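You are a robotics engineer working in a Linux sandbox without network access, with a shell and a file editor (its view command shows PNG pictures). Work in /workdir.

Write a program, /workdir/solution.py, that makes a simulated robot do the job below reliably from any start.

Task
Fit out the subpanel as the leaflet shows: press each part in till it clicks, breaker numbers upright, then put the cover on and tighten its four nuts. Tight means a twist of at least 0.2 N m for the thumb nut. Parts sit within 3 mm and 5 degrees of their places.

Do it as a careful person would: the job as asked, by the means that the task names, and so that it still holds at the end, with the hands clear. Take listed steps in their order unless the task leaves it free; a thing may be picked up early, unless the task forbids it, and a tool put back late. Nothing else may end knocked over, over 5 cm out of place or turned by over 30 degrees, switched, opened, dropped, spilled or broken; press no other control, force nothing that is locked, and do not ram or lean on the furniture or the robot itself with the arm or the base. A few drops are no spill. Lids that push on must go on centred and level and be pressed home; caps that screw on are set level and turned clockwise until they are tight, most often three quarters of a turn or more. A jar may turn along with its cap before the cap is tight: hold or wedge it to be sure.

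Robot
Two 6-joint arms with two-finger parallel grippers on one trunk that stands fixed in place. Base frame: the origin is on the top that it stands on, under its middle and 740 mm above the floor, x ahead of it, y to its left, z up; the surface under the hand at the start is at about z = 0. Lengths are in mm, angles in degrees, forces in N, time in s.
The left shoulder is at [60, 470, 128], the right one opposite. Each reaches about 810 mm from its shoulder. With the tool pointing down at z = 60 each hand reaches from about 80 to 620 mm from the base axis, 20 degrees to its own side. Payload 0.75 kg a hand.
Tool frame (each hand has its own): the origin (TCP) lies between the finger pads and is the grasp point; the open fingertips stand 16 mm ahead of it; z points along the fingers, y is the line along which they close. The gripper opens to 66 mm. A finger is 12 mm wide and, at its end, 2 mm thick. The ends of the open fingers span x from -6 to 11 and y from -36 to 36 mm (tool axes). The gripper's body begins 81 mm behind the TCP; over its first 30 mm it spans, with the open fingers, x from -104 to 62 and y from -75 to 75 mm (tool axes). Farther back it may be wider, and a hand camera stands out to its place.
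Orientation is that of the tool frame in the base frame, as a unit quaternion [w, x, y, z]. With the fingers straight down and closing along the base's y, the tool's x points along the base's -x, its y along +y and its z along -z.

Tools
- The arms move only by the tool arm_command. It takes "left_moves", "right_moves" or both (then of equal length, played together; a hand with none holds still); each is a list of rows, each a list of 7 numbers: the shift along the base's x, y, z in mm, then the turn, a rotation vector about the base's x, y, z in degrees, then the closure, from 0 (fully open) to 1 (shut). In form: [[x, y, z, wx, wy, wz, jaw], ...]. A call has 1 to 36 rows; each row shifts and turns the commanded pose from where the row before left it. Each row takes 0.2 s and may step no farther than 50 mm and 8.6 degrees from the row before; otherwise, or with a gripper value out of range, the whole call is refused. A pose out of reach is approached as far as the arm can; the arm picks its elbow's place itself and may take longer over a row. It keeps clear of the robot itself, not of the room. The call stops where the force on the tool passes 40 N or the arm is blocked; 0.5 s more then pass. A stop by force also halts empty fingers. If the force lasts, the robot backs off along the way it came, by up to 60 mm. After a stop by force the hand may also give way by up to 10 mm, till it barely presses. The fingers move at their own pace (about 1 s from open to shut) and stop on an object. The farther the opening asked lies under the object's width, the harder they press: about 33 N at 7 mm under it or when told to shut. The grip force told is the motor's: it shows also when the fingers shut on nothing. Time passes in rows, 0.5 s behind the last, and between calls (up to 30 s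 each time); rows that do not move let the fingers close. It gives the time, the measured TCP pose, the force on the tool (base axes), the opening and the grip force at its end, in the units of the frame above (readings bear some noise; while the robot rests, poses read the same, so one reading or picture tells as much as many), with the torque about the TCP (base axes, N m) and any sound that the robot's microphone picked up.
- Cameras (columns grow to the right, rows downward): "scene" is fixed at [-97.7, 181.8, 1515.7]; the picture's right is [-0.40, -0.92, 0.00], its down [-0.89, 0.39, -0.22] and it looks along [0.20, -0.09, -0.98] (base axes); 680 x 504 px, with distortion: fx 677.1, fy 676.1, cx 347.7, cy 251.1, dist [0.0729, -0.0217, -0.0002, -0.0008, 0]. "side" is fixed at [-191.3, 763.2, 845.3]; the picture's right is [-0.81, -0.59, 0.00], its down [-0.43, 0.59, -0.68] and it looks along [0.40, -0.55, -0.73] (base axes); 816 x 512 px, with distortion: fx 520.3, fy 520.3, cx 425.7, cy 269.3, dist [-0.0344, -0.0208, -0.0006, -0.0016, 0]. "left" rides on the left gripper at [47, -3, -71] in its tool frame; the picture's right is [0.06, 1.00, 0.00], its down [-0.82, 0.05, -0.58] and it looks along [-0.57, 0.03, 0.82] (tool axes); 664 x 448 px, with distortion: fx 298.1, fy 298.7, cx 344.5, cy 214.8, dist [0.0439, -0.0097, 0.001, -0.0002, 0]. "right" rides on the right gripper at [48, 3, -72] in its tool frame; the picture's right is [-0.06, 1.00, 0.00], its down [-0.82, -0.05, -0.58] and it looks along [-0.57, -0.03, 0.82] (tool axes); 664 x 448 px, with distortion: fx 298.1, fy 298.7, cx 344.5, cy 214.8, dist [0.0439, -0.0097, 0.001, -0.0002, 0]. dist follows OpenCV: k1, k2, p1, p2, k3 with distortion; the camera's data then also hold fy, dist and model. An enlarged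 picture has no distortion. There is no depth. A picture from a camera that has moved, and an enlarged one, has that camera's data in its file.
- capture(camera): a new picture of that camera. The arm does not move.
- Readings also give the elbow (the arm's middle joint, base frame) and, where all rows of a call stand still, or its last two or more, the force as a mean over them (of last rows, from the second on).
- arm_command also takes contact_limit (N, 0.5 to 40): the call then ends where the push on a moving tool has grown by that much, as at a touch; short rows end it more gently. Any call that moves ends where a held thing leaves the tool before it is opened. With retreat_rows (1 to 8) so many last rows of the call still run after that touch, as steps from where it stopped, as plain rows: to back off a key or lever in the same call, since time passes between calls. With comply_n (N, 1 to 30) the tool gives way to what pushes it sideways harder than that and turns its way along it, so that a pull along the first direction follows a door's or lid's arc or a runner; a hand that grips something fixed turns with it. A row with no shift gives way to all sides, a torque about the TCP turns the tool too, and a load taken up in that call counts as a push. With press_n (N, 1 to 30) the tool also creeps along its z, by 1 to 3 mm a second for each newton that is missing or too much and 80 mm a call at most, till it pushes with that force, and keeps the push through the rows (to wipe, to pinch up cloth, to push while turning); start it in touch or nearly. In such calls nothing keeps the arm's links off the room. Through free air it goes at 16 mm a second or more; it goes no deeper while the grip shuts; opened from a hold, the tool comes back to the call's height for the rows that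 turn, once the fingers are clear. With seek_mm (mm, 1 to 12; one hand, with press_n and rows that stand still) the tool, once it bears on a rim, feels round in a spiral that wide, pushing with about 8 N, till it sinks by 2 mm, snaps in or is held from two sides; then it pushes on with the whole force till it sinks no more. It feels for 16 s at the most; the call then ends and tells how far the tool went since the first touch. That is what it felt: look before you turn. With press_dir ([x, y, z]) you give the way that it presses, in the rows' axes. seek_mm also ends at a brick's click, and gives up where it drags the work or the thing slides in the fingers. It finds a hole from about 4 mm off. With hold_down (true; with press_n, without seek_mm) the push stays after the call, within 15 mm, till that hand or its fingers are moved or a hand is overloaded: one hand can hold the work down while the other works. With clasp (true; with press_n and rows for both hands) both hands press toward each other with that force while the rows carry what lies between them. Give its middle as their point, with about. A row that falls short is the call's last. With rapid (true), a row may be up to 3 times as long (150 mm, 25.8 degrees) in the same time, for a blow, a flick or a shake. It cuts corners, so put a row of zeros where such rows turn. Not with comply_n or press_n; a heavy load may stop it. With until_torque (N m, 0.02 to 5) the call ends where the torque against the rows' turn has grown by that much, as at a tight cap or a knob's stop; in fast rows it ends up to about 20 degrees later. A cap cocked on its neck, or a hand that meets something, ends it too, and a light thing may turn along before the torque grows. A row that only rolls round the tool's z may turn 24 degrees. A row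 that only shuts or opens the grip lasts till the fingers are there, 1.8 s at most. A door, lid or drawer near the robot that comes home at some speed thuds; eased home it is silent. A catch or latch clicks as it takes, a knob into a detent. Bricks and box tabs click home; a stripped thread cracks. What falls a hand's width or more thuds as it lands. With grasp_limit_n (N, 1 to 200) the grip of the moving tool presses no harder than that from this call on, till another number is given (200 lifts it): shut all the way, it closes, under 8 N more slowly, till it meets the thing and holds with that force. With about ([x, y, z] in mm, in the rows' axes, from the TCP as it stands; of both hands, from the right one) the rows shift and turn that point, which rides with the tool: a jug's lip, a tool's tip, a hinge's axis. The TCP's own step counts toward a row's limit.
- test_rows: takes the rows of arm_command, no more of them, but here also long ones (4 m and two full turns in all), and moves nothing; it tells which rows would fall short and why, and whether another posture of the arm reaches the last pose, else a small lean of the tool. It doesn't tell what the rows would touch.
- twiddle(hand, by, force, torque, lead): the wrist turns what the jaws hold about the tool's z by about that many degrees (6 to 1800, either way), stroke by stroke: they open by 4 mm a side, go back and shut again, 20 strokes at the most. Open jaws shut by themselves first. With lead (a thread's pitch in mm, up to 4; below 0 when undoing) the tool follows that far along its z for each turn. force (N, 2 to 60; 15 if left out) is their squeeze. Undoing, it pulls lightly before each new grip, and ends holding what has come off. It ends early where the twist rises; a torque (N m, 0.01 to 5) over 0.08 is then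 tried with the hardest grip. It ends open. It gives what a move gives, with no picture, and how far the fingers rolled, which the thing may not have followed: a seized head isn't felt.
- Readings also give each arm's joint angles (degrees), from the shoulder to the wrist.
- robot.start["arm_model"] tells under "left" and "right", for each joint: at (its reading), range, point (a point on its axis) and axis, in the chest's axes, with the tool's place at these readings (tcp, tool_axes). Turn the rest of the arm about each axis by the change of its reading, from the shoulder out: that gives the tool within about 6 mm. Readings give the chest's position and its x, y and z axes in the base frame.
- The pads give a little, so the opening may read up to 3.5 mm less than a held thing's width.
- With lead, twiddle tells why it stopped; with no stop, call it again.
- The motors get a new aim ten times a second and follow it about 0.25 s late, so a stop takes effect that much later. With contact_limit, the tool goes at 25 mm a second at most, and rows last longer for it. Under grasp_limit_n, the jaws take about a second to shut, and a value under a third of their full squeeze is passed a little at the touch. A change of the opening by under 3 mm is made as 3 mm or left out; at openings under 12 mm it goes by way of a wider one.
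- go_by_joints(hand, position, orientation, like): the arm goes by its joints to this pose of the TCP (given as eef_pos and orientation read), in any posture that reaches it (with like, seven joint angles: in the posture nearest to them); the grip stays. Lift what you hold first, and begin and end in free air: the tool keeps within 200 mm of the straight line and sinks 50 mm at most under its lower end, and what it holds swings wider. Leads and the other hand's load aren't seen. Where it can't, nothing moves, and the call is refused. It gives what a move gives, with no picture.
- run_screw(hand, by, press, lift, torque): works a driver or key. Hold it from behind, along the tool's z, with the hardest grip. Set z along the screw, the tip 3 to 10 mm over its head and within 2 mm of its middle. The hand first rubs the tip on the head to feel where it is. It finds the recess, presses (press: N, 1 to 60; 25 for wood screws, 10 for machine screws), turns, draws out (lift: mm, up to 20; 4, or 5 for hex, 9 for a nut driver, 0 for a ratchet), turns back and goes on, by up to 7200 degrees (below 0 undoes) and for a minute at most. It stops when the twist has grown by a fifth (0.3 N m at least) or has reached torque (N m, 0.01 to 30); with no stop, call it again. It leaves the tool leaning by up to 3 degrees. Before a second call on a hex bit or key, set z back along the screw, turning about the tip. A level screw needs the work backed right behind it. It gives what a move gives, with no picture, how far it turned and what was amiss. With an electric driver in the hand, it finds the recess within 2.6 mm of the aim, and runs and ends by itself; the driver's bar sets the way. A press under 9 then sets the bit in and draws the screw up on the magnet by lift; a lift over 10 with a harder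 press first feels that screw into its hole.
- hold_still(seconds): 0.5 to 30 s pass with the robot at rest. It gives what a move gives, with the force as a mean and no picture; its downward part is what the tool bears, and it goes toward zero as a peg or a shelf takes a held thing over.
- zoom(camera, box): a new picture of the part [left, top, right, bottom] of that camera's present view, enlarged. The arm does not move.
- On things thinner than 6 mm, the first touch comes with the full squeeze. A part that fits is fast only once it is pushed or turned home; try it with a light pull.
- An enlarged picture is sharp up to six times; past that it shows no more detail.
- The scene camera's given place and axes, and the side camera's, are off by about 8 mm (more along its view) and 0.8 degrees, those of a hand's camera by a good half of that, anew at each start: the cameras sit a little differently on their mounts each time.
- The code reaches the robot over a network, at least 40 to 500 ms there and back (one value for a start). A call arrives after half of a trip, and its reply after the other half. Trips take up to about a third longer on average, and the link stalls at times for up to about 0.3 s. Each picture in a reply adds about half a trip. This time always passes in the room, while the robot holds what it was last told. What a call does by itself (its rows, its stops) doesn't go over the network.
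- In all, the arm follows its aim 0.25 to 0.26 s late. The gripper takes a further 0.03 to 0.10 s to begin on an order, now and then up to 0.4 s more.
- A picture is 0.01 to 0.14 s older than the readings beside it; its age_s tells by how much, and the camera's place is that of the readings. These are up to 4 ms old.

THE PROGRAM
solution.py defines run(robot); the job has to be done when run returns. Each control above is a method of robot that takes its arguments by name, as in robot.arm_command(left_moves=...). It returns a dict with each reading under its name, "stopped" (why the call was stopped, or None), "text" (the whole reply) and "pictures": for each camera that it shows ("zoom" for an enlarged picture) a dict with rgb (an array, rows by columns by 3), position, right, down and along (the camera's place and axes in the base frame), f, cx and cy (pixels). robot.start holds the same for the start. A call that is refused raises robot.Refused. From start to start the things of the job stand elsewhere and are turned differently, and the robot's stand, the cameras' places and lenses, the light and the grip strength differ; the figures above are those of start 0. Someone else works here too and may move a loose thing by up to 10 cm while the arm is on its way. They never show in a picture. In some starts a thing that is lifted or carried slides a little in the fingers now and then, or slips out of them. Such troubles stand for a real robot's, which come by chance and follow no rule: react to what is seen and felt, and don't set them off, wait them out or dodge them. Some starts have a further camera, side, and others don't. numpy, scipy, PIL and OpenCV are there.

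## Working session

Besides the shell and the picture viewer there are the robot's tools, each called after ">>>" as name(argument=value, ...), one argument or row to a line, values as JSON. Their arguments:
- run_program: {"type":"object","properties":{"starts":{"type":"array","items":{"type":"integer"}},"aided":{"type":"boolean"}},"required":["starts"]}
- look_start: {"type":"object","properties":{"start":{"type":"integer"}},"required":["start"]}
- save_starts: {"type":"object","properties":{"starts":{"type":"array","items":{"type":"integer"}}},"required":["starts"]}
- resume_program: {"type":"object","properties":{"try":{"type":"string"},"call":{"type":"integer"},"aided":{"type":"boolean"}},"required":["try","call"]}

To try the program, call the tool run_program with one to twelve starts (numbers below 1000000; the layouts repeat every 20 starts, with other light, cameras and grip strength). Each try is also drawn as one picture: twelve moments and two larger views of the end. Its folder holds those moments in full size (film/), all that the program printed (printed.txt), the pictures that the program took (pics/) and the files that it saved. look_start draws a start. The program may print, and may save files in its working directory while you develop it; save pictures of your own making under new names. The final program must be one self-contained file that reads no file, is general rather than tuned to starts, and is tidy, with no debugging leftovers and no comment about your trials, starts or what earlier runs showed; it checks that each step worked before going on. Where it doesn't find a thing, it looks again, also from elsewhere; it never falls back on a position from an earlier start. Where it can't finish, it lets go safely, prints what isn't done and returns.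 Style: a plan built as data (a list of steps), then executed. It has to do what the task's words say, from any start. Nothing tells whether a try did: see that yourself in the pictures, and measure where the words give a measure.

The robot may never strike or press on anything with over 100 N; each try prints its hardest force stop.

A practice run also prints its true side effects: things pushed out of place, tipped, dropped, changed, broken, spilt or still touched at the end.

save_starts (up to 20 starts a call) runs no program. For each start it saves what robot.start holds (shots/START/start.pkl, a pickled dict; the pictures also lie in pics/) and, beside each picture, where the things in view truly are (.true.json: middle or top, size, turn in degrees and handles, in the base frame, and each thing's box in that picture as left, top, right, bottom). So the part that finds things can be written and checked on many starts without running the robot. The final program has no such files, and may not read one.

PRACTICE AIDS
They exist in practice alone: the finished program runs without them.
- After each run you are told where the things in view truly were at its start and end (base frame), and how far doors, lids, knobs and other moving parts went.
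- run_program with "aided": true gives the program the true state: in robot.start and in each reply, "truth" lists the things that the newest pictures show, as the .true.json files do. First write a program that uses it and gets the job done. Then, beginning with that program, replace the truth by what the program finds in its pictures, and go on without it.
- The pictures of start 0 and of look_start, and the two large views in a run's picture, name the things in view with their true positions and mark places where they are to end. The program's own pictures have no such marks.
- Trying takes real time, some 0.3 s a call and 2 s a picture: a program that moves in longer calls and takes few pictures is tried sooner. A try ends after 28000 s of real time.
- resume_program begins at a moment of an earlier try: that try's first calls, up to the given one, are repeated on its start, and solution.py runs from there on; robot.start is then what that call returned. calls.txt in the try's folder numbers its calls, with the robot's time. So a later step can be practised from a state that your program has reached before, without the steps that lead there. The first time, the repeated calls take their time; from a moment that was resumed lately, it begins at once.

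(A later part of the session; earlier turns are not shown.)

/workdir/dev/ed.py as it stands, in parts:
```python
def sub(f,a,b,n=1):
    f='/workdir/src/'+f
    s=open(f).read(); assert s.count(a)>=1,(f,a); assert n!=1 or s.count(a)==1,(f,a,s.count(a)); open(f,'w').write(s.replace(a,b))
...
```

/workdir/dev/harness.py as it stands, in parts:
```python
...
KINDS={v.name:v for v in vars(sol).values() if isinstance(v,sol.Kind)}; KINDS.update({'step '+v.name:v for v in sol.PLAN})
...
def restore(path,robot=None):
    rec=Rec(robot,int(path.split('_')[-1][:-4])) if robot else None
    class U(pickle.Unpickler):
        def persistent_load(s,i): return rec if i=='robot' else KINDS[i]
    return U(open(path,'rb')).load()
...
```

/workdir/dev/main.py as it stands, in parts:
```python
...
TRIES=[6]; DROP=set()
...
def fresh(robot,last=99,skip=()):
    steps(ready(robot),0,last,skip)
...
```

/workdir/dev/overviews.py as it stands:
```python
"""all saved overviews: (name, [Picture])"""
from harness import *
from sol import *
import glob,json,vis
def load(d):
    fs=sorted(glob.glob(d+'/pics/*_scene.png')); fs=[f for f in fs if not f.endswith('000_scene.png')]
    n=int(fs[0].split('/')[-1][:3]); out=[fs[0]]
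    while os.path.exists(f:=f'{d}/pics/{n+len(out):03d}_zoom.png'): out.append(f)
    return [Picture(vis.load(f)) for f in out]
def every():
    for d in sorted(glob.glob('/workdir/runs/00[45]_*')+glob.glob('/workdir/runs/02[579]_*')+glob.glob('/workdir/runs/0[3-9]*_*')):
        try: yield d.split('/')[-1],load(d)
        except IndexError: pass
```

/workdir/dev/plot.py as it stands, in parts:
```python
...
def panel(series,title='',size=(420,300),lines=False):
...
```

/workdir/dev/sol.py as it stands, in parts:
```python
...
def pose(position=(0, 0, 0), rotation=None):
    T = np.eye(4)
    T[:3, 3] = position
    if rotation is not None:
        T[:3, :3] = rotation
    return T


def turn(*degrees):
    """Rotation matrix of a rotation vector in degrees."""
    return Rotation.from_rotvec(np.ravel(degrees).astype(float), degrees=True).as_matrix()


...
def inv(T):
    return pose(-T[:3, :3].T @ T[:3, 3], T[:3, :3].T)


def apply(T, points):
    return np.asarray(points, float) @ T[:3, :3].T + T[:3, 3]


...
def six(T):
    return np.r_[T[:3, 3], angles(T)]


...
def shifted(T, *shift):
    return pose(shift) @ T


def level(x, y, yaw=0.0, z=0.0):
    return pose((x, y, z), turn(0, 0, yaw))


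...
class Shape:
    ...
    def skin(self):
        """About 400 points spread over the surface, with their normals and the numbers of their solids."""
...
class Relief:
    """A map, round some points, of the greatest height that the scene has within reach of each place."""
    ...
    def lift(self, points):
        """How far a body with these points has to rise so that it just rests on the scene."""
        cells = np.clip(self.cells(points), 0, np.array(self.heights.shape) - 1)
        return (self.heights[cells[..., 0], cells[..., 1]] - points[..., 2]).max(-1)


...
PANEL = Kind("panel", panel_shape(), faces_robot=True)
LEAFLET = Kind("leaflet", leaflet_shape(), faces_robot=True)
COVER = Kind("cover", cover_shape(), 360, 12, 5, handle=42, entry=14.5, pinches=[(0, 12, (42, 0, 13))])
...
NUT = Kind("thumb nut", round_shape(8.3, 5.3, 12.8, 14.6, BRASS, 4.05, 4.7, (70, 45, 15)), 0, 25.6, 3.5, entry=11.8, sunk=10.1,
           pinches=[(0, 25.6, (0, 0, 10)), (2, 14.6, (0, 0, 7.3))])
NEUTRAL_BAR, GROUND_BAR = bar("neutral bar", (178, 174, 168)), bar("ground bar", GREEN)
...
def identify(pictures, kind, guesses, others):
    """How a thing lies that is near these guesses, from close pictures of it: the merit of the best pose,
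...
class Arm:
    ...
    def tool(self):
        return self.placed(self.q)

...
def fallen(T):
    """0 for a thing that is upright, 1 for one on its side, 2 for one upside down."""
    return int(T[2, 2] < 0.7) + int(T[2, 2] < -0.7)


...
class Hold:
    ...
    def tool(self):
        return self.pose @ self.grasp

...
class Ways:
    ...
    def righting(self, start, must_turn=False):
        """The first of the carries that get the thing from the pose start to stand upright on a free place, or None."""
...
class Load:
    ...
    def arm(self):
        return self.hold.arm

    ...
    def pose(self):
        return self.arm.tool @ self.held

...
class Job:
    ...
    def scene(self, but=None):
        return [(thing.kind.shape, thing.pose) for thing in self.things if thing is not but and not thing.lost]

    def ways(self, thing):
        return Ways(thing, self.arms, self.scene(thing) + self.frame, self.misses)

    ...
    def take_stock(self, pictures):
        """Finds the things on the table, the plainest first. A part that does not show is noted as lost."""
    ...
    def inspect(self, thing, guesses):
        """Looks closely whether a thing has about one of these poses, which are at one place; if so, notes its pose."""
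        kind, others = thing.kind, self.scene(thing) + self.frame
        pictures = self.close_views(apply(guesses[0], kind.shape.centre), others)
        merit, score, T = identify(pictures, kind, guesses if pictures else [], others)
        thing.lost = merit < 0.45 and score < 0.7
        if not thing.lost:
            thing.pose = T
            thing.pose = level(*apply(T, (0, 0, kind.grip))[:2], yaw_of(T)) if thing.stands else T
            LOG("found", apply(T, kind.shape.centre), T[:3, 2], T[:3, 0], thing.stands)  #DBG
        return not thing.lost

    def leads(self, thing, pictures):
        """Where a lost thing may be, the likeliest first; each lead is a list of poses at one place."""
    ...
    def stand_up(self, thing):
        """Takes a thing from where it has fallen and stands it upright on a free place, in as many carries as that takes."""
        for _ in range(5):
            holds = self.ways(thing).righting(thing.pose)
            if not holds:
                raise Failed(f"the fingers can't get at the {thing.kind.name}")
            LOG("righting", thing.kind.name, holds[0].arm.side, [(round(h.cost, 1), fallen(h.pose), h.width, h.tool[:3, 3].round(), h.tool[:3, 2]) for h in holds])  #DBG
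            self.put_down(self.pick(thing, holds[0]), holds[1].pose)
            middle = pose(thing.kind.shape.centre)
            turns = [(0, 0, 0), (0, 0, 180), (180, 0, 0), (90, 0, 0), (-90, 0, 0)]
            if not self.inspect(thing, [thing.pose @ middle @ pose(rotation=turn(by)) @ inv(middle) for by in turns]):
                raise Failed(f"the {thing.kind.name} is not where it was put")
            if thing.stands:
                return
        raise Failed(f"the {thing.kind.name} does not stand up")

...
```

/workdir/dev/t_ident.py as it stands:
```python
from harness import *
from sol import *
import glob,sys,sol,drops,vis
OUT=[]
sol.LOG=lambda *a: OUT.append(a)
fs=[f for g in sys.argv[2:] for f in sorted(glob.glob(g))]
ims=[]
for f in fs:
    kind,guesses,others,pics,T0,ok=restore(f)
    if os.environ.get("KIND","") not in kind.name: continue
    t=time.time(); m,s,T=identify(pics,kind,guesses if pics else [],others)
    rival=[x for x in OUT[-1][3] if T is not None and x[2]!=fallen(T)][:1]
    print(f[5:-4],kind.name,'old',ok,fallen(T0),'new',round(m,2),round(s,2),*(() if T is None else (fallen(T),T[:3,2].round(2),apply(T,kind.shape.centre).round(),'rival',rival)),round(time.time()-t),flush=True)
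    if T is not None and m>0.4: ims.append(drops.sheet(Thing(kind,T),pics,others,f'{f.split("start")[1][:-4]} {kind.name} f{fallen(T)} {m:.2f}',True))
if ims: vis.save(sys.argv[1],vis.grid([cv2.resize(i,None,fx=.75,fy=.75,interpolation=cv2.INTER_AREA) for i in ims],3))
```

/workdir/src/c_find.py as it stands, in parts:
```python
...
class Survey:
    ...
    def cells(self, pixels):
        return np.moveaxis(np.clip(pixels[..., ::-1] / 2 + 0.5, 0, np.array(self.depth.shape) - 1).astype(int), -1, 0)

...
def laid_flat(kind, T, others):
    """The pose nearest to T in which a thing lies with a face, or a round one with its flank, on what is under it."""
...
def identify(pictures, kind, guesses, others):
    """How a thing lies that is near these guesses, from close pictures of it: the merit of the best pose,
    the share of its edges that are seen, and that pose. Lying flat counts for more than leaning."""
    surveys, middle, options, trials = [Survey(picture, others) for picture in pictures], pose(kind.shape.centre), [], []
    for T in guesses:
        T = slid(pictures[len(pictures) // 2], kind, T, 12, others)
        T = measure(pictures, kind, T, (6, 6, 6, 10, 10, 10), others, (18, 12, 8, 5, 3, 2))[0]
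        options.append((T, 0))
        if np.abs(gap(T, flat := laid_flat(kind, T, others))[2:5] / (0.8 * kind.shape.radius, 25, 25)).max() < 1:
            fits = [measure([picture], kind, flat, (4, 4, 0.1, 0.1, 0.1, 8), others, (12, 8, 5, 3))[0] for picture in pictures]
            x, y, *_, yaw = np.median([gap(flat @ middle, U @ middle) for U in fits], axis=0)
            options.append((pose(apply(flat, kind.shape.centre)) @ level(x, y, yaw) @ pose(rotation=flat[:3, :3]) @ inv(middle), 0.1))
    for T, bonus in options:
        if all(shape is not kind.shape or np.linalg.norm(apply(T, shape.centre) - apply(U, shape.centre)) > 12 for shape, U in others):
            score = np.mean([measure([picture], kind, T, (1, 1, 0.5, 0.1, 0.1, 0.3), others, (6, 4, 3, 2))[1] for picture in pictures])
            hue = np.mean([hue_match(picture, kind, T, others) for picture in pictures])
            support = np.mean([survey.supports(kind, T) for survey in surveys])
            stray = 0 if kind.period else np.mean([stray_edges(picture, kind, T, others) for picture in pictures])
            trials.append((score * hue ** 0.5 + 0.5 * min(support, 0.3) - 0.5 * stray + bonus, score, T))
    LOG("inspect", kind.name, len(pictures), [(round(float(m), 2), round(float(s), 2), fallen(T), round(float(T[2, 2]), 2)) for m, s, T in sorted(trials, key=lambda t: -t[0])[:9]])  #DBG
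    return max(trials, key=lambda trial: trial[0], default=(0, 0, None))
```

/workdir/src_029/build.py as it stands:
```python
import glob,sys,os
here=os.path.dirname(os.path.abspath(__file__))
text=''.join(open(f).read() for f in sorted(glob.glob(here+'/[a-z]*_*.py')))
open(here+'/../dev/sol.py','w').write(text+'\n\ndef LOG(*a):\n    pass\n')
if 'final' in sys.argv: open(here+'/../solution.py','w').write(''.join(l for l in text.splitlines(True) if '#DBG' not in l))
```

```bash
cd /workdir && python - <<'E'
import sys; sys.path.insert(0,'dev')
from ed import *
sub('c_find.py','@ inv(middle), 0.1))','@ inv(middle), 0.12))')
sub('b_models.py','pinches=[(0, 25.6, (0, 0, 10)), (2, 14.6, (0, 0, 7.3))])','pinches=[(0, 25.6, (0, 0, 10)), (0, 25.6, (0, 0, 7)), (2, 14.6, (0, 0, 7.3))])')
E
python src/build.py
cat > dev/t_right.py <<'E'
"""how often the planner finds a way to stand up a thing lying at a random place near the panel"""
from harness import *
from sol import *
import sys,sol
sol.LOG=lambda *a:0
job,_=restore(sys.argv[1]); kind=KINDS[sys.argv[2]]; rng=np.random.default_rng(int(sys.argv[4]) if len(sys.argv)>4 else 0)
if kind is NUT: job.things=[t for t in job.things if t.kind in (PANEL,LEAFLET,COVER,NUT)]
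thing=[t for t in job.things if t.kind is kind and not t.fitted][0]; thing.lost=False
faces=[(0,0,0),(90,0,0),(180,0,0)]+([(-90,0,0),(0,90,0),(0,-90,0)] if kind.period else [])
n=0
while n<int(sys.argv[3]):
    f=faces[rng.integers(1,len(faces))]; xy=rng.uniform((-200,-230),(170,230))
    T=job.panel.pose@level(*xy,rng.uniform(0,360))@pose(rotation=turn(f))@pose(-kind.shape.centre)
    others=job.scene(thing); P=apply(T,kind.shape.skin[0]); R=Relief(others,P,2)
    c=R.cells(P); H=R.heights[c[:,0],c[:,1]]
    if np.ptp(H)>1: continue
    thing.pose=shifted(T,0,0,R.lift(P)); n+=1; t=time.time()
    h=job.ways(thing).righting(thing.pose)
    print(xy.round(),f,round(H.max()),'NONE' if not h else (h[0].arm.side,h[0].width,round(h[0].cost,1),h[0].tool[:3,2].round(2),fallen(h[1].pose),h[1].tool[:3,2].round(2)),round(time.time()-t),flush=True)
E
python - <<'E'
import sys; sys.path.insert(0,'/workdir/dev')
from harness import *
from sol import *
job,_=restore('/workdir/runs/030_start42/ck_289.pkl')
print(six(job.panel.pose))
for t in job.things:
    if t.kind is NUT and not t.stands and not t.fitted:
        t.pose=laid_flat(NUT,t.pose,job.scene(t)); print(six(t.pose)); h=job.ways(t).righting(t.pose); print(h and [(x.arm.side,x.width,x.tool[:3,2],x.tool[:3,3],fallen(x.pose)) for x in h])
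E
python dev/t_right.py runs/030_start42/ck_289.pkl 'thumb nut' 24
```

```text
[337.05  48.39   0.     0.     0.     0.27]
[ 181.37  -43.45   14.62 -151.14   97.76   -0.  ]
[('right', 25.6, array([ 0.17,  0.03, -0.98]), array([182.89, -43.2 ,  19.06]), 2), ('right', 25.6, array([ 0.03,  0.06, -1.  ]), array([141.38, -41.61,  20.11]), 2)]
[-100. -211.] (180, 0, 0) 0 ('right', 25.6, np.float64(2.7), array([-0.59,  0.26, -0.77]), 1, array([-0.77,  0.  , -0.64])) 6
[101. 190.] (180, 0, 0) 0 ('left', 25.6, np.float64(2.9), array([-0.07, -0.64, -0.77]), 1, array([-0.66, -0.38, -0.64])) 4
[  1. 200.] (180, 0, 0) 0 ('left', 25.6, np.float64(2.7), array([-0.59, -0.26, -0.77]), 1, array([-0.66, -0.38, -0.64])) 4
[-199.  164.] (180, 0, 0) 0 ('left', 25.6, np.float64(2.7), array([ 0.03,  0.64, -0.77]), 1, array([-0.66, -0.38, -0.64])) 4
[-135.  167.] (180, 0, 0) 0 ('left', 25.6, np.float64(2.8), array([ 0.62, -0.16, -0.77]), 1, array([-0.66, -0.38, -0.64])) 3
[-89. -36.] (180, 0, 0) 69 ('left', 25.6, np.float64(3.4), array([-0.,  0., -1.]), 2, array([ 0., -0., -1.])) 6
[48. 68.] (90, 0, 0) 70 ('left', 25.6, np.float64(1.6), array([ 0.12, -0.13, -0.98]), 1, array([ 0.17,  0.  , -0.98])) 3
[-58. 229.] (90, 0, 0) 0 ('left', 25.6, np.float64(0.3), array([-0., -0., -1.]), 1, array([ 0.,  0., -1.])) 3
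[41. 87.] (90, 0, 0) 69 ('left', 25.6, np.float64(3.8), array([-0.49, -0.59, -0.64]), 0, array([-0.64,  0.  , -0.77])) 2
[-150.  102.] (180, 0, 0) 0 ('left', 25.6, np.float64(2.8), array([ 0.64, -0.06, -0.77]), 1, array([-0.66, -0.38, -0.64])) 4
[-68.  33.] (90, 0, 0) 70 ('left', 25.6, np.float64(3.2), array([-0.58, -0.28, -0.77]), 0, array([-0.66, -0.38, -0.64])) 2
[-75. -50.] (180, 0, 0) 70 ('right', 25.6, np.float64(3.2), array([ 0.,  0., -1.]), 2, array([ 0., -0., -1.])) 7
[  91. -120.] (90, 0, 0) 70 ('right', 14.6, np.float64(3.4), array([-0., -0., -1.]), 1, array([ 0.,  0., -1.])) 3
[-89.  79.] (180, 0, 0) 69 ('left', 25.6, np.float64(3.4), array([ 0., -0., -1.]), 2, array([ 0., -0., -1.])) 7
[149. -62.] (180, 0, 0) 0 ('right', 25.6, np.float64(15.3), array([-0.3 ,  0.7 , -0.64]), 1, array([-0.56, -0.32, -0.77])) 3
[143. -27.] (180, 0, 0) 0 NONE 1
[151. -18.] (90, 0, 0) 0 ('right', 25.6, np.float64(18.3), array([-0.03,  0.5 , -0.87]), 1, array([-0.,  0., -1.])) 3
[72. 97.] (90, 0, 0) 69 ('right', 25.6, np.float64(5.7), array([ 0.26,  0.59, -0.77]), 0, array([-0.69, -0.  , -0.72])) 2
[-157.  105.] (90, 0, 0) 0 ('right', 25.6, np.float64(4.6), array([ 0.28,  0.58, -0.77]), 0, array([-0.69, -0.  , -0.72])) 2
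[-195.  167.] (180, 0, 0) 0 ('left', 25.6, np.float64(2.7), array([ 0.24,  0.6 , -0.77]), 1, array([-0.66, -0.38, -0.64])) 6
[ 154. -162.] (180, 0, 0) 0 ('right', 25.6, np.float64(3.0), array([-0.22,  0.6 , -0.77]), 1, array([-0.66,  0.38, -0.64])) 4
[104.  -9.] (90, 0, 0) 69 ('left', 25.6, np.float64(3.3), array([ 0.64, -0.07, -0.77]), 1, array([-0.56, -0.32, -0.77])) 3
[ 97. 195.] (180, 0, 0) 0 ('left', 25.6, np.float64(2.9), array([-0.26, -0.59, -0.77]), 1, array([-0.66, -0.38, -0.64])) 5
[-36. 198.] (90, 0, 0) 0 ('left', 25.6, np.float64(0.1), array([ 0., -0., -1.]), 1, array([ 0.,  0., -1.])) 3
```

```bash
cd /workdir && export KIND=; (python dev/t_ident.py /tmp/a.png 'runs/030_start46/insp_[12]*.pkl' 'runs/030_start46/insp_[789]*.pkl' > /tmp/o0 2>&1 & python dev/t_ident.py /tmp/b.png 'runs/030_start46/insp_[345]*.pkl' 'runs/030_start41/insp_*.pkl' > /tmp/o1 2>&1; wait); cat /tmp/o0 /tmp/o1 | cut -c1-110 | awk '$0 !~ /new -/'
```

```text
030_start46/insp_107 neutral bar old False 0 new 0.27 0.41 2 [-0.  0. -1.] [377. -32.  39.] rival [(-0.08, 0.1
030_start46/insp_117 neutral bar old False 0 new 0.04 0.06 1 [0.79 0.62 0.05] [ 25. -51. 131.] rival [] 6
030_start46/insp_133 neutral bar old False 0 new 0.17 0.09 2 [ 0.  0. -1.] [542.  31.  68.] rival [] 11
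030_start46/insp_153 neutral bar old False 0 new 0.39 0.49 1 [ 0.9  -0.19  0.4 ] [566.  68.  66.] rival [(0.2,
030_start46/insp_194 neutral bar old False 0 new 0.29 0.04 0 [0. 0. 1.] [-14. 481.  13.] rival [(0.29, 0.05, 1
030_start46/insp_204 neutral bar old False 0 new 0 0 0
030_start46/insp_236 bushing old False 0 new 0 0 0
030_start46/insp_264 bushing old False 0 new 0.02 0.1 0 [0.6  0.32 0.74] [-12.  60.  69.] rival [(-0.02, 0.26,
030_start46/insp_285 bushing old False 0 new 0.14 0.12 0 [-0.44  0.13  0.89] [ -0. -50.  55.] rival [(-0.21, 0
030_start46/insp_86 neutral bar old False 0 new 0.17 0.4 2 [ 0.  0. -1.] [383.  99.  35.] rival [] 18
030_start46/insp_96 neutral bar old False 0 new 0.06 0.12 1 [-0.69  0.36  0.63] [-21.  58.  57.] rival [(-0.01
030_start46/insp_300 bushing old False 0 new 0.11 0.2 1 [ 0.49 -0.69  0.54] [401.   8.  18.] rival [(0.05, 0.1
030_start46/insp_319 bushing old False 0 new 0.18 0.18 1 [-0.98  0.22  0.  ] [585. 111. 110.] rival [(0.04, 0.
030_start46/insp_341 bushing old False 0 new 0.21 0.27 1 [0.75 0.66 0.  ] [29. 28. 16.] rival [] 3
030_start46/insp_352 bushing old False 0 new 0.34 0.45 1 [-0.13 -0.99  0.  ] [ 246. -286.   16.] rival [(0.07,
030_start46/insp_372 bushing old False 0 new 0.13 0.23 1 [-0.34  0.81  0.48] [ 533. -158.  153.] rival [(0.04,
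030_start46/insp_383 bushing old False 0 new 0.09 0.1 1 [-0.11 -0.89 -0.43] [ 78. 567.  28.] rival [(0.08, 0.0
030_start46/insp_404 bushing old False 0 new 0.16 0.07 2 [-0. -0. -1.] [-76. 517.  11.] rival [(0.02, 0.09, 0,
030_start46/insp_415 bushing old False 0 new 0.2 0.06 2 [ 0.  0. -1.] [  85. -676.   11.] rival [(0.18, 0.04, 
030_start46/insp_425 bushing old False 0 new 0.13 0.08 1 [-0.6  0.8 -0. ] [  22. -382.   16.] rival [(-0.01, 0
030_start46/insp_437 bushing old False 0 new 0.12 0.0 2 [ 0. -0. -1.] [ 309. -670.   11.] rival [(-0.0, 0.02, 
030_start46/insp_454 bushing old False 0 new 0.09 0.07 0 [-0.42 -0.38  0.83] [-79. 521.  15.] rival [(-0.11, 0
030_start46/insp_466 bushing old False 0 new 0.28 0.06 2 [ 0.  0. -1.] [ -75. -494.   11.] rival [(0.26, 0.05,
030_start46/insp_471 bushing old False 0 new 0 0 0
030_start46/insp_493 bushing old False 0 new 0.09 0.05 2 [-0. -0. -1.] [ 201. -646.   11.] rival [(-0.01, 0.04
030_start46/insp_503 bushing old False 0 new 0.21 0.07 1 [-0.04  1.   -0.  ] [  81. -381.   16.] rival [(0.13,
030_start46/insp_515 bushing old False 0 new 0.13 0.04 0 [-0.  0.  1.] [ 246. -694.   11.] rival [(0.12, 0.01,
030_start46/insp_526 bushing old False 0 new 0.24 0.04 0 [ 0. -0.  1.] [ -56. -443.   11.] rival [(0.07, 0.14,
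030_start41/insp_268 cover old False 0 new 0.46 0.43 0 [-0.    0.38  0.92] [297.  47.  67.] rival [] 19
030_start41/insp_275 cover old False 0 new 0.21 0.11 0 [ 0. -0.  1.] [299. -54.  80.] rival [] 3
030_start41/insp_450 cover old False 0 new 0.46 0.44 0 [-0.    0.38  0.92] [297.  47.  67.] rival [] 11
030_start41/insp_457 cover old False 0 new 0.23 0.12 0 [ 0. -0.  1.] [300. -51.  80.] rival [] 4
030_start41/insp_632 cover old False 0 new 0.44 0.43 0 [-0.02  0.38  0.93] [297.  47.  67.] rival [] 19
030_start41/insp_639 cover old False 0 new 0.22 0.12 0 [ 0. -0.  1.] [300. -52.  80.] rival [] 4
030_start41/insp_86 cover old False 0 new 0.44 0.43 0 [-0.    0.38  0.93] [297.  47.  67.] rival [] 22
030_start41/insp_93 cover old False 0 new 0.19 0.11 0 [0. 0. 1.] [296. -52.  94.] rival [] 3
```

```bash
cd /workdir && python - <<'E'
import sys; sys.path.insert(0,'dev')
from ed import *
sub('f_job.py','thing.lost = merit < 0.45 and score < 0.7','thing.lost = merit < 0.48 and score < 0.7')
sub('f_job.py','''            if not holds:
                raise''','''            if not holds:
                thing.lost = True
                raise''')
E
python src/build.py; cat > /tmp/t.py <<'E'
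import sys; sys.path.insert(0,'/workdir/dev')
from harness import *
from sol import *
import sol
sol.LOG=print
job,pics=restore('runs/030_start41/look_80.pkl')
thing=[t for t in job.things if t.kind is COVER][0]; thing.lost=True
gs=next(job.leads(thing,pics))
kind,guesses,others,ps,T0,ok=restore('runs/030_start41/insp_86.pkl')
m,s,T=identify(ps,kind,gs,others); print(m,s,six(T))
job,x=restore('runs/030_start46/ck_54.pkl'); job.things=job.things[:1]; job.take_stock(job.first_pictures)
E
python /tmp/t.py; cat > solution.py <<'E'
import sys; sys.path.insert(0,'/workdir/dev')
import main, drops
def run(robot):
    main.TRIES[0]=7; main.fresh(robot)
E
```

```text
lead cover 0.39505807 [299.42  -3.42  75.24]
inspect cover 3 [(0.84, 0.74, 0, 0.92), (0.84, 0.73, 0, 0.92), (0.44, 0.43, 0, 0.93), (0.29, 0.13, 0, 1.0), (0.29, 0.13, 0, 1.0), (0.15, 0.09, 0, 1.0)]
0.8397539270421165 0.7350968107830842 [307.13  42.5   57.01 -22.43   1.48  -7.12]
stock cover [(0.9, [314.7, 403.2, 3.8])]
stock leaflet [(0.99, [568.3, -42.2, -13.3])]
stock double breaker [(0.87, [369.8, -295.4, -15.2])]
stock red breaker [(0.9, [151.4, -337.7, 10.0]), (0.88, [252.5, -241.2, -8.3]), (0.84, [150.3, -223.4, 23.3])]
stock blue breaker [(0.92, [376.1, -220.3, -18.3]), (0.9, [386.3, -166.9, -1.7])]
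stock yellow breaker [(0.79, [257.0, -164.1, -18.5])]
stock ground bar [(0.64, [255.1, -359.4, 67.5])]
stock bushing [(0.95, [450.2, -218.2, -0.1]), (0.94, [450.3, -271.6, -0.0]), (0.93, [464.5, -155.2, -0.0])]
stock lug cover [(0.93, [575.2, -353.6, -3.8]), (0.81, [516.3, -336.5, 3.0])]
stock neutral bar [(0.73, [231.8, -288.2, 84.4])]
stock thumb nut [(0.77, [581.3, 393.4, -2.9]), (0.76, [537.7, 341.8, -4.6]), (0.73, [559.8, 460.8, -1.1]), (0.7, [495.1, 270.7, -3.3])]
```

>>> run_program(
  starts=[50,51,52,53,54,55,56,57,58,59],
)

```text
start 50: the program ran to its end; ended at 1604 s after 838 calls; force stops 0; side effects: none; picture: runs/031_start50/film.png
truly, at the start (base frame, mm): panel cover middle [316.0, 433.0, 13.0], turned -81.0 degrees; cable bushing middle [450.0, -141.0, 11.0], turned -88.0 degrees; cable bushing middle [508.0, -258.0, 11.0], turned -96.0 degrees; cable bushing middle [514.0, -320.0, 11.0], turned -77.0 degrees; neutral bar middle [264.0, -301.0, 13.0], turned -16.0 degrees; ground bar middle [372.0, -403.0, 13.0], turned -14.0 degrees; lug cover middle [460.0, -345.0, 12.0], turned -83.0 degrees; lug cover middle [585.0, -343.0, 12.0], turned -53.0 degrees; double breaker middle [380.0, -297.0, 35.0], turned -76.0 degrees; red breaker middle [140.0, -317.0, 35.0], turned -63.0 degrees; blue breaker middle [379.0, -214.0, 35.0], turned -94.0 degrees; yellow breaker middle [152.0, -83.0, 35.0], turned -88.0 degrees; red breaker middle [172.0, -146.0, 35.0], turned -106.0 degrees; red breaker middle [182.0, -220.0, 35.0], turned -77.0 degrees; blue breaker middle [373.0, -157.0, 35.0], turned -111.0 degrees; thumb nut middle [535.0, 292.0, 8.0], turned -93.0 degrees
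truly, at the end (base frame, mm): panel cover middle [339.0, 51.0, 81.0], turned -90.0 degrees; cable bushing middle [258.0, -25.0, 16.0], turned -160.0 degrees; cable bushing middle [258.0, 50.0, 16.0], turned -105.0 degrees; cable bushing middle [258.0, 125.0, 16.0], turned 58.0 degrees; neutral bar middle [416.0, 136.0, 27.0], turned -90.0 degrees; ground bar middle [416.0, -36.0, 27.0], turned 90.0 degrees; lug cover middle [416.0, 29.0, 26.0], turned -40.0 degrees; lug cover middle [416.0, 71.0, 26.0], turned 68.0 degrees; double breaker middle [335.0, 129.0, 55.0], turned -90.0 degrees; red breaker middle [335.0, -16.0, 55.0], turned -89.0 degrees; blue breaker middle [335.0, -42.0, 55.0], turned -90.0 degrees; yellow breaker middle [335.0, 37.0, 55.0], turned -90.0 degrees; red breaker middle [335.0, 90.0, 55.0], turned -89.0 degrees; red breaker middle [335.0, 10.0, 55.0], turned -89.0 degrees; blue breaker middle [335.0, 63.0, 55.0], turned -89.0 degrees; thumb nut middle [236.0, -84.0, 78.0], turned 137.0 degrees
bushing 2: the fingers missed the bushing
DONE

start 51: the program ran to its end; ended at 1600 s after 779 calls; force stops 0; side effects: none; picture: runs/031_start51/film.png
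truly, at the start (base frame, mm): panel cover middle [291.0, 440.0, 13.0], turned -84.0 degrees; cable bushing middle [385.0, -114.0, 11.0], turned -81.0 degrees; cable bushing middle [455.0, -177.0, 11.0], turned -90.0 degrees; cable bushing middle [503.0, -237.0, 11.0], turned -71.0 degrees; neutral bar middle [216.0, -371.0, 13.0], turned -2.0 degrees; ground bar middle [329.0, -364.0, 13.0], turned -25.0 degrees; lug cover middle [466.0, -318.0, 12.0], turned -87.0 degrees; lug cover middle [424.0, -326.0, 12.0], turned -93.0 degrees; double breaker middle [327.0, -261.0, 35.0], turned -121.0 degrees; red breaker middle [108.0, -184.0, 35.0], turned -54.0 degrees; blue breaker middle [306.0, -157.0, 35.0], turned -91.0 degrees; yellow breaker middle [205.0, -112.0, 35.0], turned -109.0 degrees; red breaker middle [205.0, -252.0, 35.0], turned -80.0 degrees; red breaker middle [99.0, -49.0, 35.0], turned -121.0 degrees; blue breaker middle [304.0, -103.0, 35.0], turned -91.0 degrees; thumb nut middle [460.0, 342.0, 8.0], turned -102.0 degrees
truly, at the end (base frame, mm): panel cover middle [291.0, 101.0, 81.0], turned -90.0 degrees; cable bushing middle [208.0, 25.0, 16.0], turned -98.0 degrees; cable bushing middle [208.0, 100.0, 16.0], turned -136.0 degrees; cable bushing middle [208.0, 175.0, 16.0], turned -109.0 degrees; neutral bar middle [366.0, 186.0, 27.0], turned 90.0 degrees; ground bar middle [366.0, 14.0, 27.0], turned 90.0 degrees; lug cover middle [366.0, 121.0, 26.0], turned -132.0 degrees; lug cover middle [366.0, 79.0, 26.0], turned -48.0 degrees; double breaker middle [285.0, 179.0, 55.0], turned -91.0 degrees; red breaker middle [285.0, 60.0, 56.0], turned -90.0 degrees; blue breaker middle [285.0, 8.0, 55.0], turned -90.0 degrees; yellow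 breaker middle [285.0, 87.0, 55.0], turned -90.0 degrees; red breaker middle [285.0, 34.0, 55.0], turned -90.0 degrees; red breaker middle [285.0, 140.0, 55.0], turned -90.0 degrees; blue breaker middle [285.0, 113.0, 56.0], turned -90.0 degrees; thumb nut middle [186.0, -34.0, 78.0], turned 126.0 degrees
DONE

start 52: the program ran to its end; ended at 1174 s after 467 calls; force stops 0; side effects: none; picture: runs/031_start52/film.png
truly, at the start (base frame, mm): panel cover middle [318.0, 413.0, 13.0], turned -77.0 degrees; cable bushing middle [541.0, -161.0, 11.0], turned -115.0 degrees; cable bushing middle [463.0, -161.0, 11.0], turned -81.0 degrees; cable bushing middle [557.0, -224.0, 11.0], turned -85.0 degrees; neutral bar middle [226.0, -303.0, 13.0], turned 7.0 degrees; ground bar middle [265.0, -389.0, 13.0], turned 18.0 degrees; lug cover middle [512.0, -290.0, 12.0], turned -75.0 degrees; lug cover middle [457.0, -286.0, 12.0], turned -67.0 degrees; double breaker middle [366.0, -281.0, 35.0], turned -92.0 degrees; red breaker middle [136.0, -309.0, 35.0], turned -55.0 degrees; blue breaker middle [377.0, -213.0, 35.0], turned -101.0 degrees; yellow breaker middle [227.0, -149.0, 35.0], turned -95.0 degrees; red breaker middle [123.0, -145.0, 35.0], turned -100.0 degrees; red breaker middle [269.0, -247.0, 35.0], turned -100.0 degrees; blue breaker middle [355.0, -151.0, 35.0], turned -83.0 degrees; thumb nut middle [502.0, 225.0, 8.0], turned -96.0 degrees
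truly, at the end (base frame, mm): panel cover middle [318.0, 413.0, 13.0], turned -77.0 degrees; cable bushing middle [258.0, -25.0, 16.0], turned -86.0 degrees; cable bushing middle [258.0, 125.0, 16.0], turned -28.0 degrees; cable bushing middle [258.0, 50.0, 16.0], turned -112.0 degrees; neutral bar middle [416.0, 136.0, 27.0], turned 90.0 degrees; ground bar middle [416.0, -36.0, 27.0], turned 90.0 degrees; lug cover middle [416.0, 29.0, 26.0], turned -20.0 degrees; lug cover middle [416.0, 71.0, 26.0], turned 36.0 degrees; double breaker middle [137.0, -25.0, 35.0], turned -92.0 degrees; red breaker middle [136.0, -309.0, 35.0], turned -55.0 degrees; blue breaker middle [377.0, -213.0, 35.0], turned -101.0 degrees; yellow breaker middle [227.0, -149.0, 35.0], turned -95.0 degrees; red breaker middle [123.0, -145.0, 35.0], turned -100.0 degrees; red breaker middle [269.0, -247.0, 35.0], turned -100.0 degrees; blue breaker middle [355.0, -151.0, 35.0], turned -83.0 degrees; thumb nut middle [502.0, 225.0, 8.0], turned -96.0 degrees
bushing 1: the fingers missed the bushing
main breaker in slots 1 and 2: the right hand lost what it held
main breaker in slots 1 and 2: the double breaker is not where it was
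main breaker in slots 1 and 2: the double breaker is not where it was
main breaker in slots 1 and 2: the double breaker is not where it was
main breaker in slots 1 and 2: the double breaker is not where it was
main breaker in slots 1 and 2: the double breaker is not where it was
main breaker in slots 1 and 2: the double breaker is not where it was
GAVE UP main breaker in slots 1 and 2

start 53: the program ran to its end; ended at 1963 s after 978 calls; force stops 0; side effects: none; picture: runs/031_start53/film.png
truly, at the start (base frame, mm): panel cover middle [306.0, 506.0, 13.0], turned -85.0 degrees; cable bushing middle [499.0, -16.0, 11.0], turned -84.0 degrees; cable bushing middle [476.0, -78.0, 11.0], turned -57.0 degrees; cable bushing middle [554.0, -136.0, 11.0], turned -112.0 degrees; neutral bar middle [136.0, -267.0, 13.0], turned -1.0 degrees; ground bar middle [241.0, -266.0, 13.0], turned -37.0 degrees; lug cover middle [526.0, -189.0, 12.0], turned -60.0 degrees; lug cover middle [385.0, -323.0, 12.0], turned -90.0 degrees; double breaker middle [368.0, -214.0, 35.0], turned -98.0 degrees; red breaker middle [133.0, -117.0, 35.0], turned -73.0 degrees; blue breaker middle [349.0, -121.0, 35.0], turned -119.0 degrees; yellow breaker middle [226.0, -45.0, 35.0], turned -117.0 degrees; red breaker middle [263.0, -193.0, 35.0], turned -88.0 degrees; red breaker middle [232.0, -124.0, 35.0], turned -102.0 degrees; blue breaker middle [353.0, -51.0, 35.0], turned -86.0 degrees; thumb nut middle [502.0, 368.0, 8.0], turned -95.0 degrees
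truly, at the end (base frame, mm): 
lug cover 2: the fingers missed the lug cover
lug cover 2: the right hand lost what it held
lug cover 2: the lug cover does not go into its place
lug cover 2: the lug cover does not go into its place
lug cover 2: the lug cover does not go into its place
lug cover 2: the lug cover does not go into its place
lug cover 2: the lug cover does not go into its place
GAVE UP lug cover 2

start 54: the program ran to its end; ended at 1462 s after 798 calls; force stops 0; side effects: none; picture: runs/031_start54/film.png
truly, at the start (base frame, mm): panel cover middle [287.0, 436.0, 13.0], turned -96.0 degrees; cable bushing middle [436.0, -118.0, 11.0], turned -97.0 degrees; cable bushing middle [426.0, -189.0, 11.0], turned -72.0 degrees; cable bushing middle [421.0, -248.0, 11.0], turned -104.0 degrees; neutral bar middle [182.0, -364.0, 13.0], turned 32.0 degrees; ground bar middle [297.0, -333.0, 13.0], turned -21.0 degrees; lug cover middle [409.0, -298.0, 12.0], turned -101.0 degrees; lug cover middle [453.0, -351.0, 12.0], turned -57.0 degrees; double breaker middle [309.0, -238.0, 35.0], turned -96.0 degrees; red breaker middle [198.0, -283.0, 35.0], turned -92.0 degrees; blue breaker middle [297.0, -156.0, 35.0], turned -96.0 degrees; yellow breaker middle [203.0, -114.0, 35.0], turned -96.0 degrees; red breaker middle [89.0, -134.0, 35.0], turned -122.0 degrees; red breaker middle [203.0, -217.0, 35.0], turned -72.0 degrees; blue breaker middle [300.0, -99.0, 35.0], turned -84.0 degrees; thumb nut middle [540.0, 289.0, 8.0], turned -91.0 degrees
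truly, at the end (base frame, mm): panel cover middle [289.0, 101.0, 81.0], turned -90.0 degrees; cable bushing middle [208.0, 25.0, 16.0], turned 175.0 degrees; cable bushing middle [208.0, 100.0, 16.0], turned 29.0 degrees; cable bushing middle [208.0, 175.0, 16.0], turned -154.0 degrees; neutral bar middle [366.0, 186.0, 27.0], turned 90.0 degrees; ground bar middle [366.0, 14.0, 27.0], turned 90.0 degrees; lug cover middle [366.0, 79.0, 26.0], turned -19.0 degrees; double breaker middle [285.0, 180.0, 55.0], turned -90.0 degrees; red breaker middle [285.0, 34.0, 55.0], turned -90.0 degrees; blue breaker middle [285.0, 114.0, 56.0], turned -90.0 degrees; yellow breaker middle [285.0, 87.0, 55.0], turned -90.0 degrees; red breaker middle [286.0, 140.0, 55.0], turned -90.0 degrees; red breaker middle [285.0, 61.0, 55.0], turned -90.0 degrees; blue breaker middle [285.0, 8.0, 55.0], turned -90.0 degrees; thumb nut middle [186.0, -34.0, 78.0], turned -164.0 degrees; thumb nut middle [394.0, -34.0, 78.0], turned -163.0 degrees
DONE

start 55: the program ran to its end; ended at 1602 s after 886 calls; force stops 0; side effects: none; picture: runs/031_start55/film.png
truly, at the start (base frame, mm): panel cover middle [280.0, 375.0, 13.0], turned -90.0 degrees; cable bushing middle [479.0, -164.0, 11.0], turned -69.0 degrees; cable bushing middle [540.0, -166.0, 11.0], turned -93.0 degrees; cable bushing middle [481.0, -294.0, 11.0], turned -56.0 degrees; neutral bar middle [246.0, -373.0, 13.0], turned -9.0 degrees; ground bar middle [329.0, -415.0, 13.0], turned 22.0 degrees; lug cover middle [556.0, -311.0, 12.0], turned -78.0 degrees; lug cover middle [539.0, -380.0, 12.0], turned -85.0 degrees; double breaker middle [361.0, -297.0, 35.0], turned -89.0 degrees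; red breaker middle [153.0, -329.0, 35.0], turned -101.0 degrees; blue breaker middle [378.0, -229.0, 35.0], turned -81.0 degrees; yellow breaker middle [165.0, -132.0, 35.0], turned -84.0 degrees; red breaker middle [271.0, -165.0, 35.0], turned -87.0 degrees; red breaker middle [165.0, -215.0, 35.0], turned -59.0 degrees; blue breaker middle [379.0, -175.0, 35.0], turned -91.0 degrees; thumb nut middle [509.0, 162.0, 8.0], turned -67.0 degrees
truly, at the end (base frame, mm): panel cover middle [339.0, 51.0, 81.0], turned -90.0 degrees; cable bushing middle [258.0, 50.0, 16.0], turned -100.0 degrees; cable bushing middle [258.0, -25.0, 16.0], turned -68.0 degrees; cable bushing middle [258.0, 125.0, 16.0], turned 66.0 degrees; neutral bar middle [416.0, 136.0, 27.0], turned 90.0 degrees; ground bar middle [416.0, -36.0, 27.0], turned 90.0 degrees; lug cover middle [416.0, 71.0, 26.0], turned 49.0 degrees; double breaker middle [335.0, 129.0, 55.0], turned -90.0 degrees; red breaker middle [335.0, 11.0, 55.0], turned -89.0 degrees; blue breaker middle [335.0, -42.0, 55.0], turned -90.0 degrees; yellow breaker middle [335.0, 37.0, 55.0], turned -91.0 degrees; red breaker middle [335.0, 90.0, 55.0], turned -90.0 degrees; red breaker middle [335.0, -16.0, 55.0], turned -89.0 degrees; blue breaker middle [335.0, 63.0, 55.0], turned -90.0 degrees; thumb nut middle [444.0, 184.0, 78.0], turned 36.0 degrees; thumb nut middle [444.0, -84.0, 78.0], turned 134.0 degrees
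neutral bar: the fingers missed the neutral bar
DONE

start 56: the program ran to its end; ended at 1778 s after 845 calls; force stops 0; side effects: none; picture: runs/031_start56/film.png
truly, at the start (base frame, mm): panel cover middle [325.0, 408.0, 13.0], turned -103.0 degrees; cable bushing middle [499.0, -150.0, 11.0], turned -128.0 degrees; cable bushing middle [513.0, -236.0, 11.0], turned -106.0 degrees; cable bushing middle [491.0, -294.0, 11.0], turned -69.0 degrees; neutral bar middle [272.0, -395.0, 13.0], turned 23.0 degrees; ground bar middle [392.0, -407.0, 13.0], turned 9.0 degrees; lug cover middle [358.0, -355.0, 12.0], turned -60.0 degrees; lug cover middle [514.0, -387.0, 12.0], turned -96.0 degrees; double breaker middle [377.0, -288.0, 35.0], turned -85.0 degrees; red breaker middle [201.0, -328.0, 35.0], turned -71.0 degrees; blue breaker middle [377.0, -209.0, 35.0], turned -82.0 degrees; yellow breaker middle [149.0, -147.0, 35.0], turned -83.0 degrees; red breaker middle [130.0, -231.0, 35.0], turned -74.0 degrees; red breaker middle [241.0, -249.0, 35.0], turned -126.0 degrees; blue breaker middle [377.0, -156.0, 35.0], turned -86.0 degrees; thumb nut middle [529.0, 221.0, 8.0], turned -101.0 degrees
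truly, at the end (base frame, mm): panel cover middle [339.0, 51.0, 81.0], turned -90.0 degrees; cable bushing middle [258.0, 125.0, 16.0], turned -8.0 degrees; cable bushing middle [258.0, -25.0, 16.0], turned 176.0 degrees; cable bushing middle [258.0, 50.0, 16.0], turned -107.0 degrees; neutral bar middle [416.0, 136.0, 27.0], turned 90.0 degrees; ground bar middle [416.0, -36.0, 27.0], turned 89.0 degrees; lug cover middle [416.0, 29.0, 26.0], turned -72.0 degrees; lug cover middle [416.0, 71.0, 26.0], turned 45.0 degrees; double breaker middle [335.0, 129.0, 55.0], turned -90.0 degrees; red breaker middle [335.0, 90.0, 55.0], turned -90.0 degrees; blue breaker middle [335.0, -42.0, 55.0], turned -89.0 degrees; yellow breaker middle [335.0, 37.0, 55.0], turned -89.0 degrees; red breaker middle [335.0, -16.0, 55.0], turned -90.0 degrees; red breaker middle [335.0, 11.0, 55.0], turned -90.0 degrees; blue breaker middle [335.0, 63.0, 55.0], turned -89.0 degrees; thumb nut middle [444.0, -84.0, 78.0], turned 63.0 degrees
ground bar: the fingers missed the ground bar
DONE

start 57: the program ran to its end; ended at 1555 s after 804 calls; force stops 0; side effects: none; picture: runs/031_start57/film.png
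truly, at the start (base frame, mm): panel cover middle [293.0, 484.0, 13.0], turned -84.0 degrees; cable bushing middle [404.0, -120.0, 11.0], turned -115.0 degrees; cable bushing middle [384.0, -175.0, 11.0], turned -104.0 degrees; cable bushing middle [504.0, -232.0, 11.0], turned -56.0 degrees; neutral bar middle [170.0, -316.0, 13.0], turned -3.0 degrees; ground bar middle [283.0, -325.0, 13.0], turned 15.0 degrees; lug cover middle [472.0, -312.0, 12.0], turned -98.0 degrees; lug cover middle [348.0, -317.0, 12.0], turned -125.0 degrees; double breaker middle [320.0, -250.0, 35.0], turned -92.0 degrees; red breaker middle [132.0, -272.0, 35.0], turned -98.0 degrees; blue breaker middle [309.0, -183.0, 35.0], turned -107.0 degrees; yellow breaker middle [142.0, -78.0, 35.0], turned -107.0 degrees; red breaker middle [76.0, -173.0, 35.0], turned -122.0 degrees; red breaker middle [207.0, -171.0, 35.0], turned -107.0 degrees; blue breaker middle [326.0, -106.0, 35.0], turned -88.0 degrees; thumb nut middle [456.0, 354.0, 8.0], turned -81.0 degrees
truly, at the end (base frame, mm): panel cover middle [289.0, 101.0, 81.0], turned -90.0 degrees; cable bushing middle [208.0, 25.0, 16.0], turned -126.0 degrees; cable bushing middle [208.0, 100.0, 16.0], turned 39.0 degrees; cable bushing middle [208.0, 175.0, 16.0], turned 1.0 degrees; neutral bar middle [366.0, 186.0, 27.0], turned -90.0 degrees; ground bar middle [366.0, 14.0, 27.0], turned 90.0 degrees; lug cover middle [366.0, 121.0, 26.0], turned -119.0 degrees; lug cover middle [366.0, 79.0, 26.0], turned -121.0 degrees; double breaker middle [285.0, 179.0, 55.0], turned -89.0 degrees; red breaker middle [285.0, 61.0, 55.0], turned -90.0 degrees; blue breaker middle [285.0, 113.0, 55.0], turned -89.0 degrees; yellow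 breaker middle [285.0, 87.0, 55.0], turned -90.0 degrees; red breaker middle [285.0, 34.0, 55.0], turned -90.0 degrees; red breaker middle [285.0, 140.0, 55.0], turned -90.0 degrees; blue breaker middle [285.0, 8.0, 55.0], turned -90.0 degrees; thumb nut middle [186.0, 234.0, 78.0], turned -136.0 degrees
DONE

start 58: the program ran to its end; ended at 776 s after 330 calls; force stops 0; side effects: none; picture: runs/031_start58/film.png
truly, at the start (base frame, mm): panel cover middle [306.0, 408.0, 13.0], turned -102.0 degrees; cable bushing middle [476.0, -152.0, 11.0], turned -79.0 degrees; cable bushing middle [531.0, -180.0, 11.0], turned -115.0 degrees; cable bushing middle [549.0, -274.0, 11.0], turned -76.0 degrees; neutral bar middle [208.0, -413.0, 13.0], turned -3.0 degrees; ground bar middle [339.0, -382.0, 13.0], turned 13.0 degrees; lug cover middle [503.0, -370.0, 12.0], turned -120.0 degrees; lug cover middle [341.0, -426.0, 12.0], turned -95.0 degrees; double breaker middle [383.0, -310.0, 35.0], turned -93.0 degrees; red breaker middle [158.0, -349.0, 35.0], turned -120.0 degrees; blue breaker middle [376.0, -235.0, 35.0], turned -74.0 degrees; yellow breaker middle [199.0, -158.0, 35.0], turned -82.0 degrees; red breaker middle [269.0, -283.0, 35.0], turned -61.0 degrees; red breaker middle [268.0, -218.0, 35.0], turned -95.0 degrees; blue breaker middle [374.0, -166.0, 35.0], turned -86.0 degrees; thumb nut middle [498.0, 261.0, 8.0], turned -64.0 degrees
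truly, at the end (base frame, mm): panel cover middle [306.0, 408.0, 13.0], turned -102.0 degrees; cable bushing middle [258.0, -25.0, 16.0], turned -157.0 degrees; cable bushing middle [258.0, 125.0, 16.0], turned 24.0 degrees; cable bushing middle [258.0, 50.0, 16.0], turned -114.0 degrees; neutral bar middle [134.0, 119.0, 9.0], turned -1.0 degrees; ground bar middle [339.0, -382.0, 13.0], turned 13.0 degrees; lug cover middle [503.0, -370.0, 12.0], turned -120.0 degrees; lug cover middle [341.0, -426.0, 12.0], turned -95.0 degrees; double breaker middle [383.0, -310.0, 35.0], turned -93.0 degrees; red breaker middle [158.0, -349.0, 35.0], turned -120.0 degrees; blue breaker middle [376.0, -235.0, 35.0], turned -74.0 degrees; yellow breaker middle [199.0, -158.0, 35.0], turned -82.0 degrees; red breaker middle [269.0, -283.0, 35.0], turned -61.0 degrees; red breaker middle [268.0, -218.0, 35.0], turned -95.0 degrees; blue breaker middle [374.0, -166.0, 35.0], turned -86.0 degrees; thumb nut middle [498.0, 261.0, 8.0], turned -64.0 degrees
neutral bar: the left hand lost what it held
neutral bar: something lies where the neutral bar was to be put
neutral bar: the neutral bar is not where it was
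neutral bar: the neutral bar is not where it was
neutral bar: the neutral bar is not where it was
neutral bar: the neutral bar is not where it was
neutral bar: the neutral bar is not where it was
GAVE UP neutral bar

start 59: the program ran to its end; ended at 1659 s after 925 calls; force stops 0; side effects: none; picture: runs/031_start59/film.png
truly, at the start (base frame, mm): panel cover middle [306.0, 526.0, 13.0], turned -101.0 degrees; cable bushing middle [509.0, 41.0, 11.0], turned -107.0 degrees; cable bushing middle [446.0, -68.0, 11.0], turned -108.0 degrees; cable bushing middle [513.0, -159.0, 11.0], turned -117.0 degrees; neutral bar middle [178.0, -289.0, 13.0], turned 20.0 degrees; ground bar middle [351.0, -264.0, 13.0], turned 1.0 degrees; lug cover middle [511.0, -251.0, 12.0], turned -76.0 degrees; lug cover middle [578.0, -247.0, 12.0], turned -97.0 degrees; double breaker middle [359.0, -184.0, 35.0], turned -106.0 degrees; red breaker middle [200.0, -225.0, 35.0], turned -104.0 degrees; blue breaker middle [349.0, -103.0, 35.0], turned -92.0 degrees; yellow breaker middle [132.0, -29.0, 35.0], turned -107.0 degrees; red breaker middle [253.0, -170.0, 35.0], turned -82.0 degrees; red breaker middle [239.0, -58.0, 35.0], turned -123.0 degrees; blue breaker middle [362.0, -45.0, 35.0], turned -98.0 degrees; thumb nut middle [533.0, 375.0, 8.0], turned -95.0 degrees
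truly, at the end (base frame, mm): panel cover middle [340.0, 151.0, 81.0], turned -90.0 degrees; cable bushing middle [258.0, 225.0, 16.0], turned 53.0 degrees; cable bushing middle [258.0, 75.0, 16.0], turned -125.0 degrees; cable bushing middle [258.0, 150.0, 16.0], turned 1.0 degrees; neutral bar middle [416.0, 236.0, 27.0], turned -90.0 degrees; ground bar middle [416.0, 64.0, 27.0], turned -90.0 degrees; lug cover middle [416.0, 171.0, 26.0], turned 50.0 degrees; double breaker middle [335.0, 229.0, 55.0], turned -90.0 degrees; red breaker middle [335.0, 111.0, 55.0], turned -90.0 degrees; blue breaker middle [335.0, 58.0, 55.0], turned -89.0 degrees; yellow breaker middle [335.0, 137.0, 55.0], turned -91.0 degrees; red breaker middle [335.0, 84.0, 55.0], turned -90.0 degrees; red breaker middle [335.0, 190.0, 55.0], turned -90.0 degrees; blue breaker middle [335.0, 163.0, 55.0], turned -90.0 degrees; thumb nut middle [444.0, 16.0, 78.0], turned -118.0 degrees; thumb nut middle [236.0, 16.0, 78.0], turned 120.0 degrees
DONE
```

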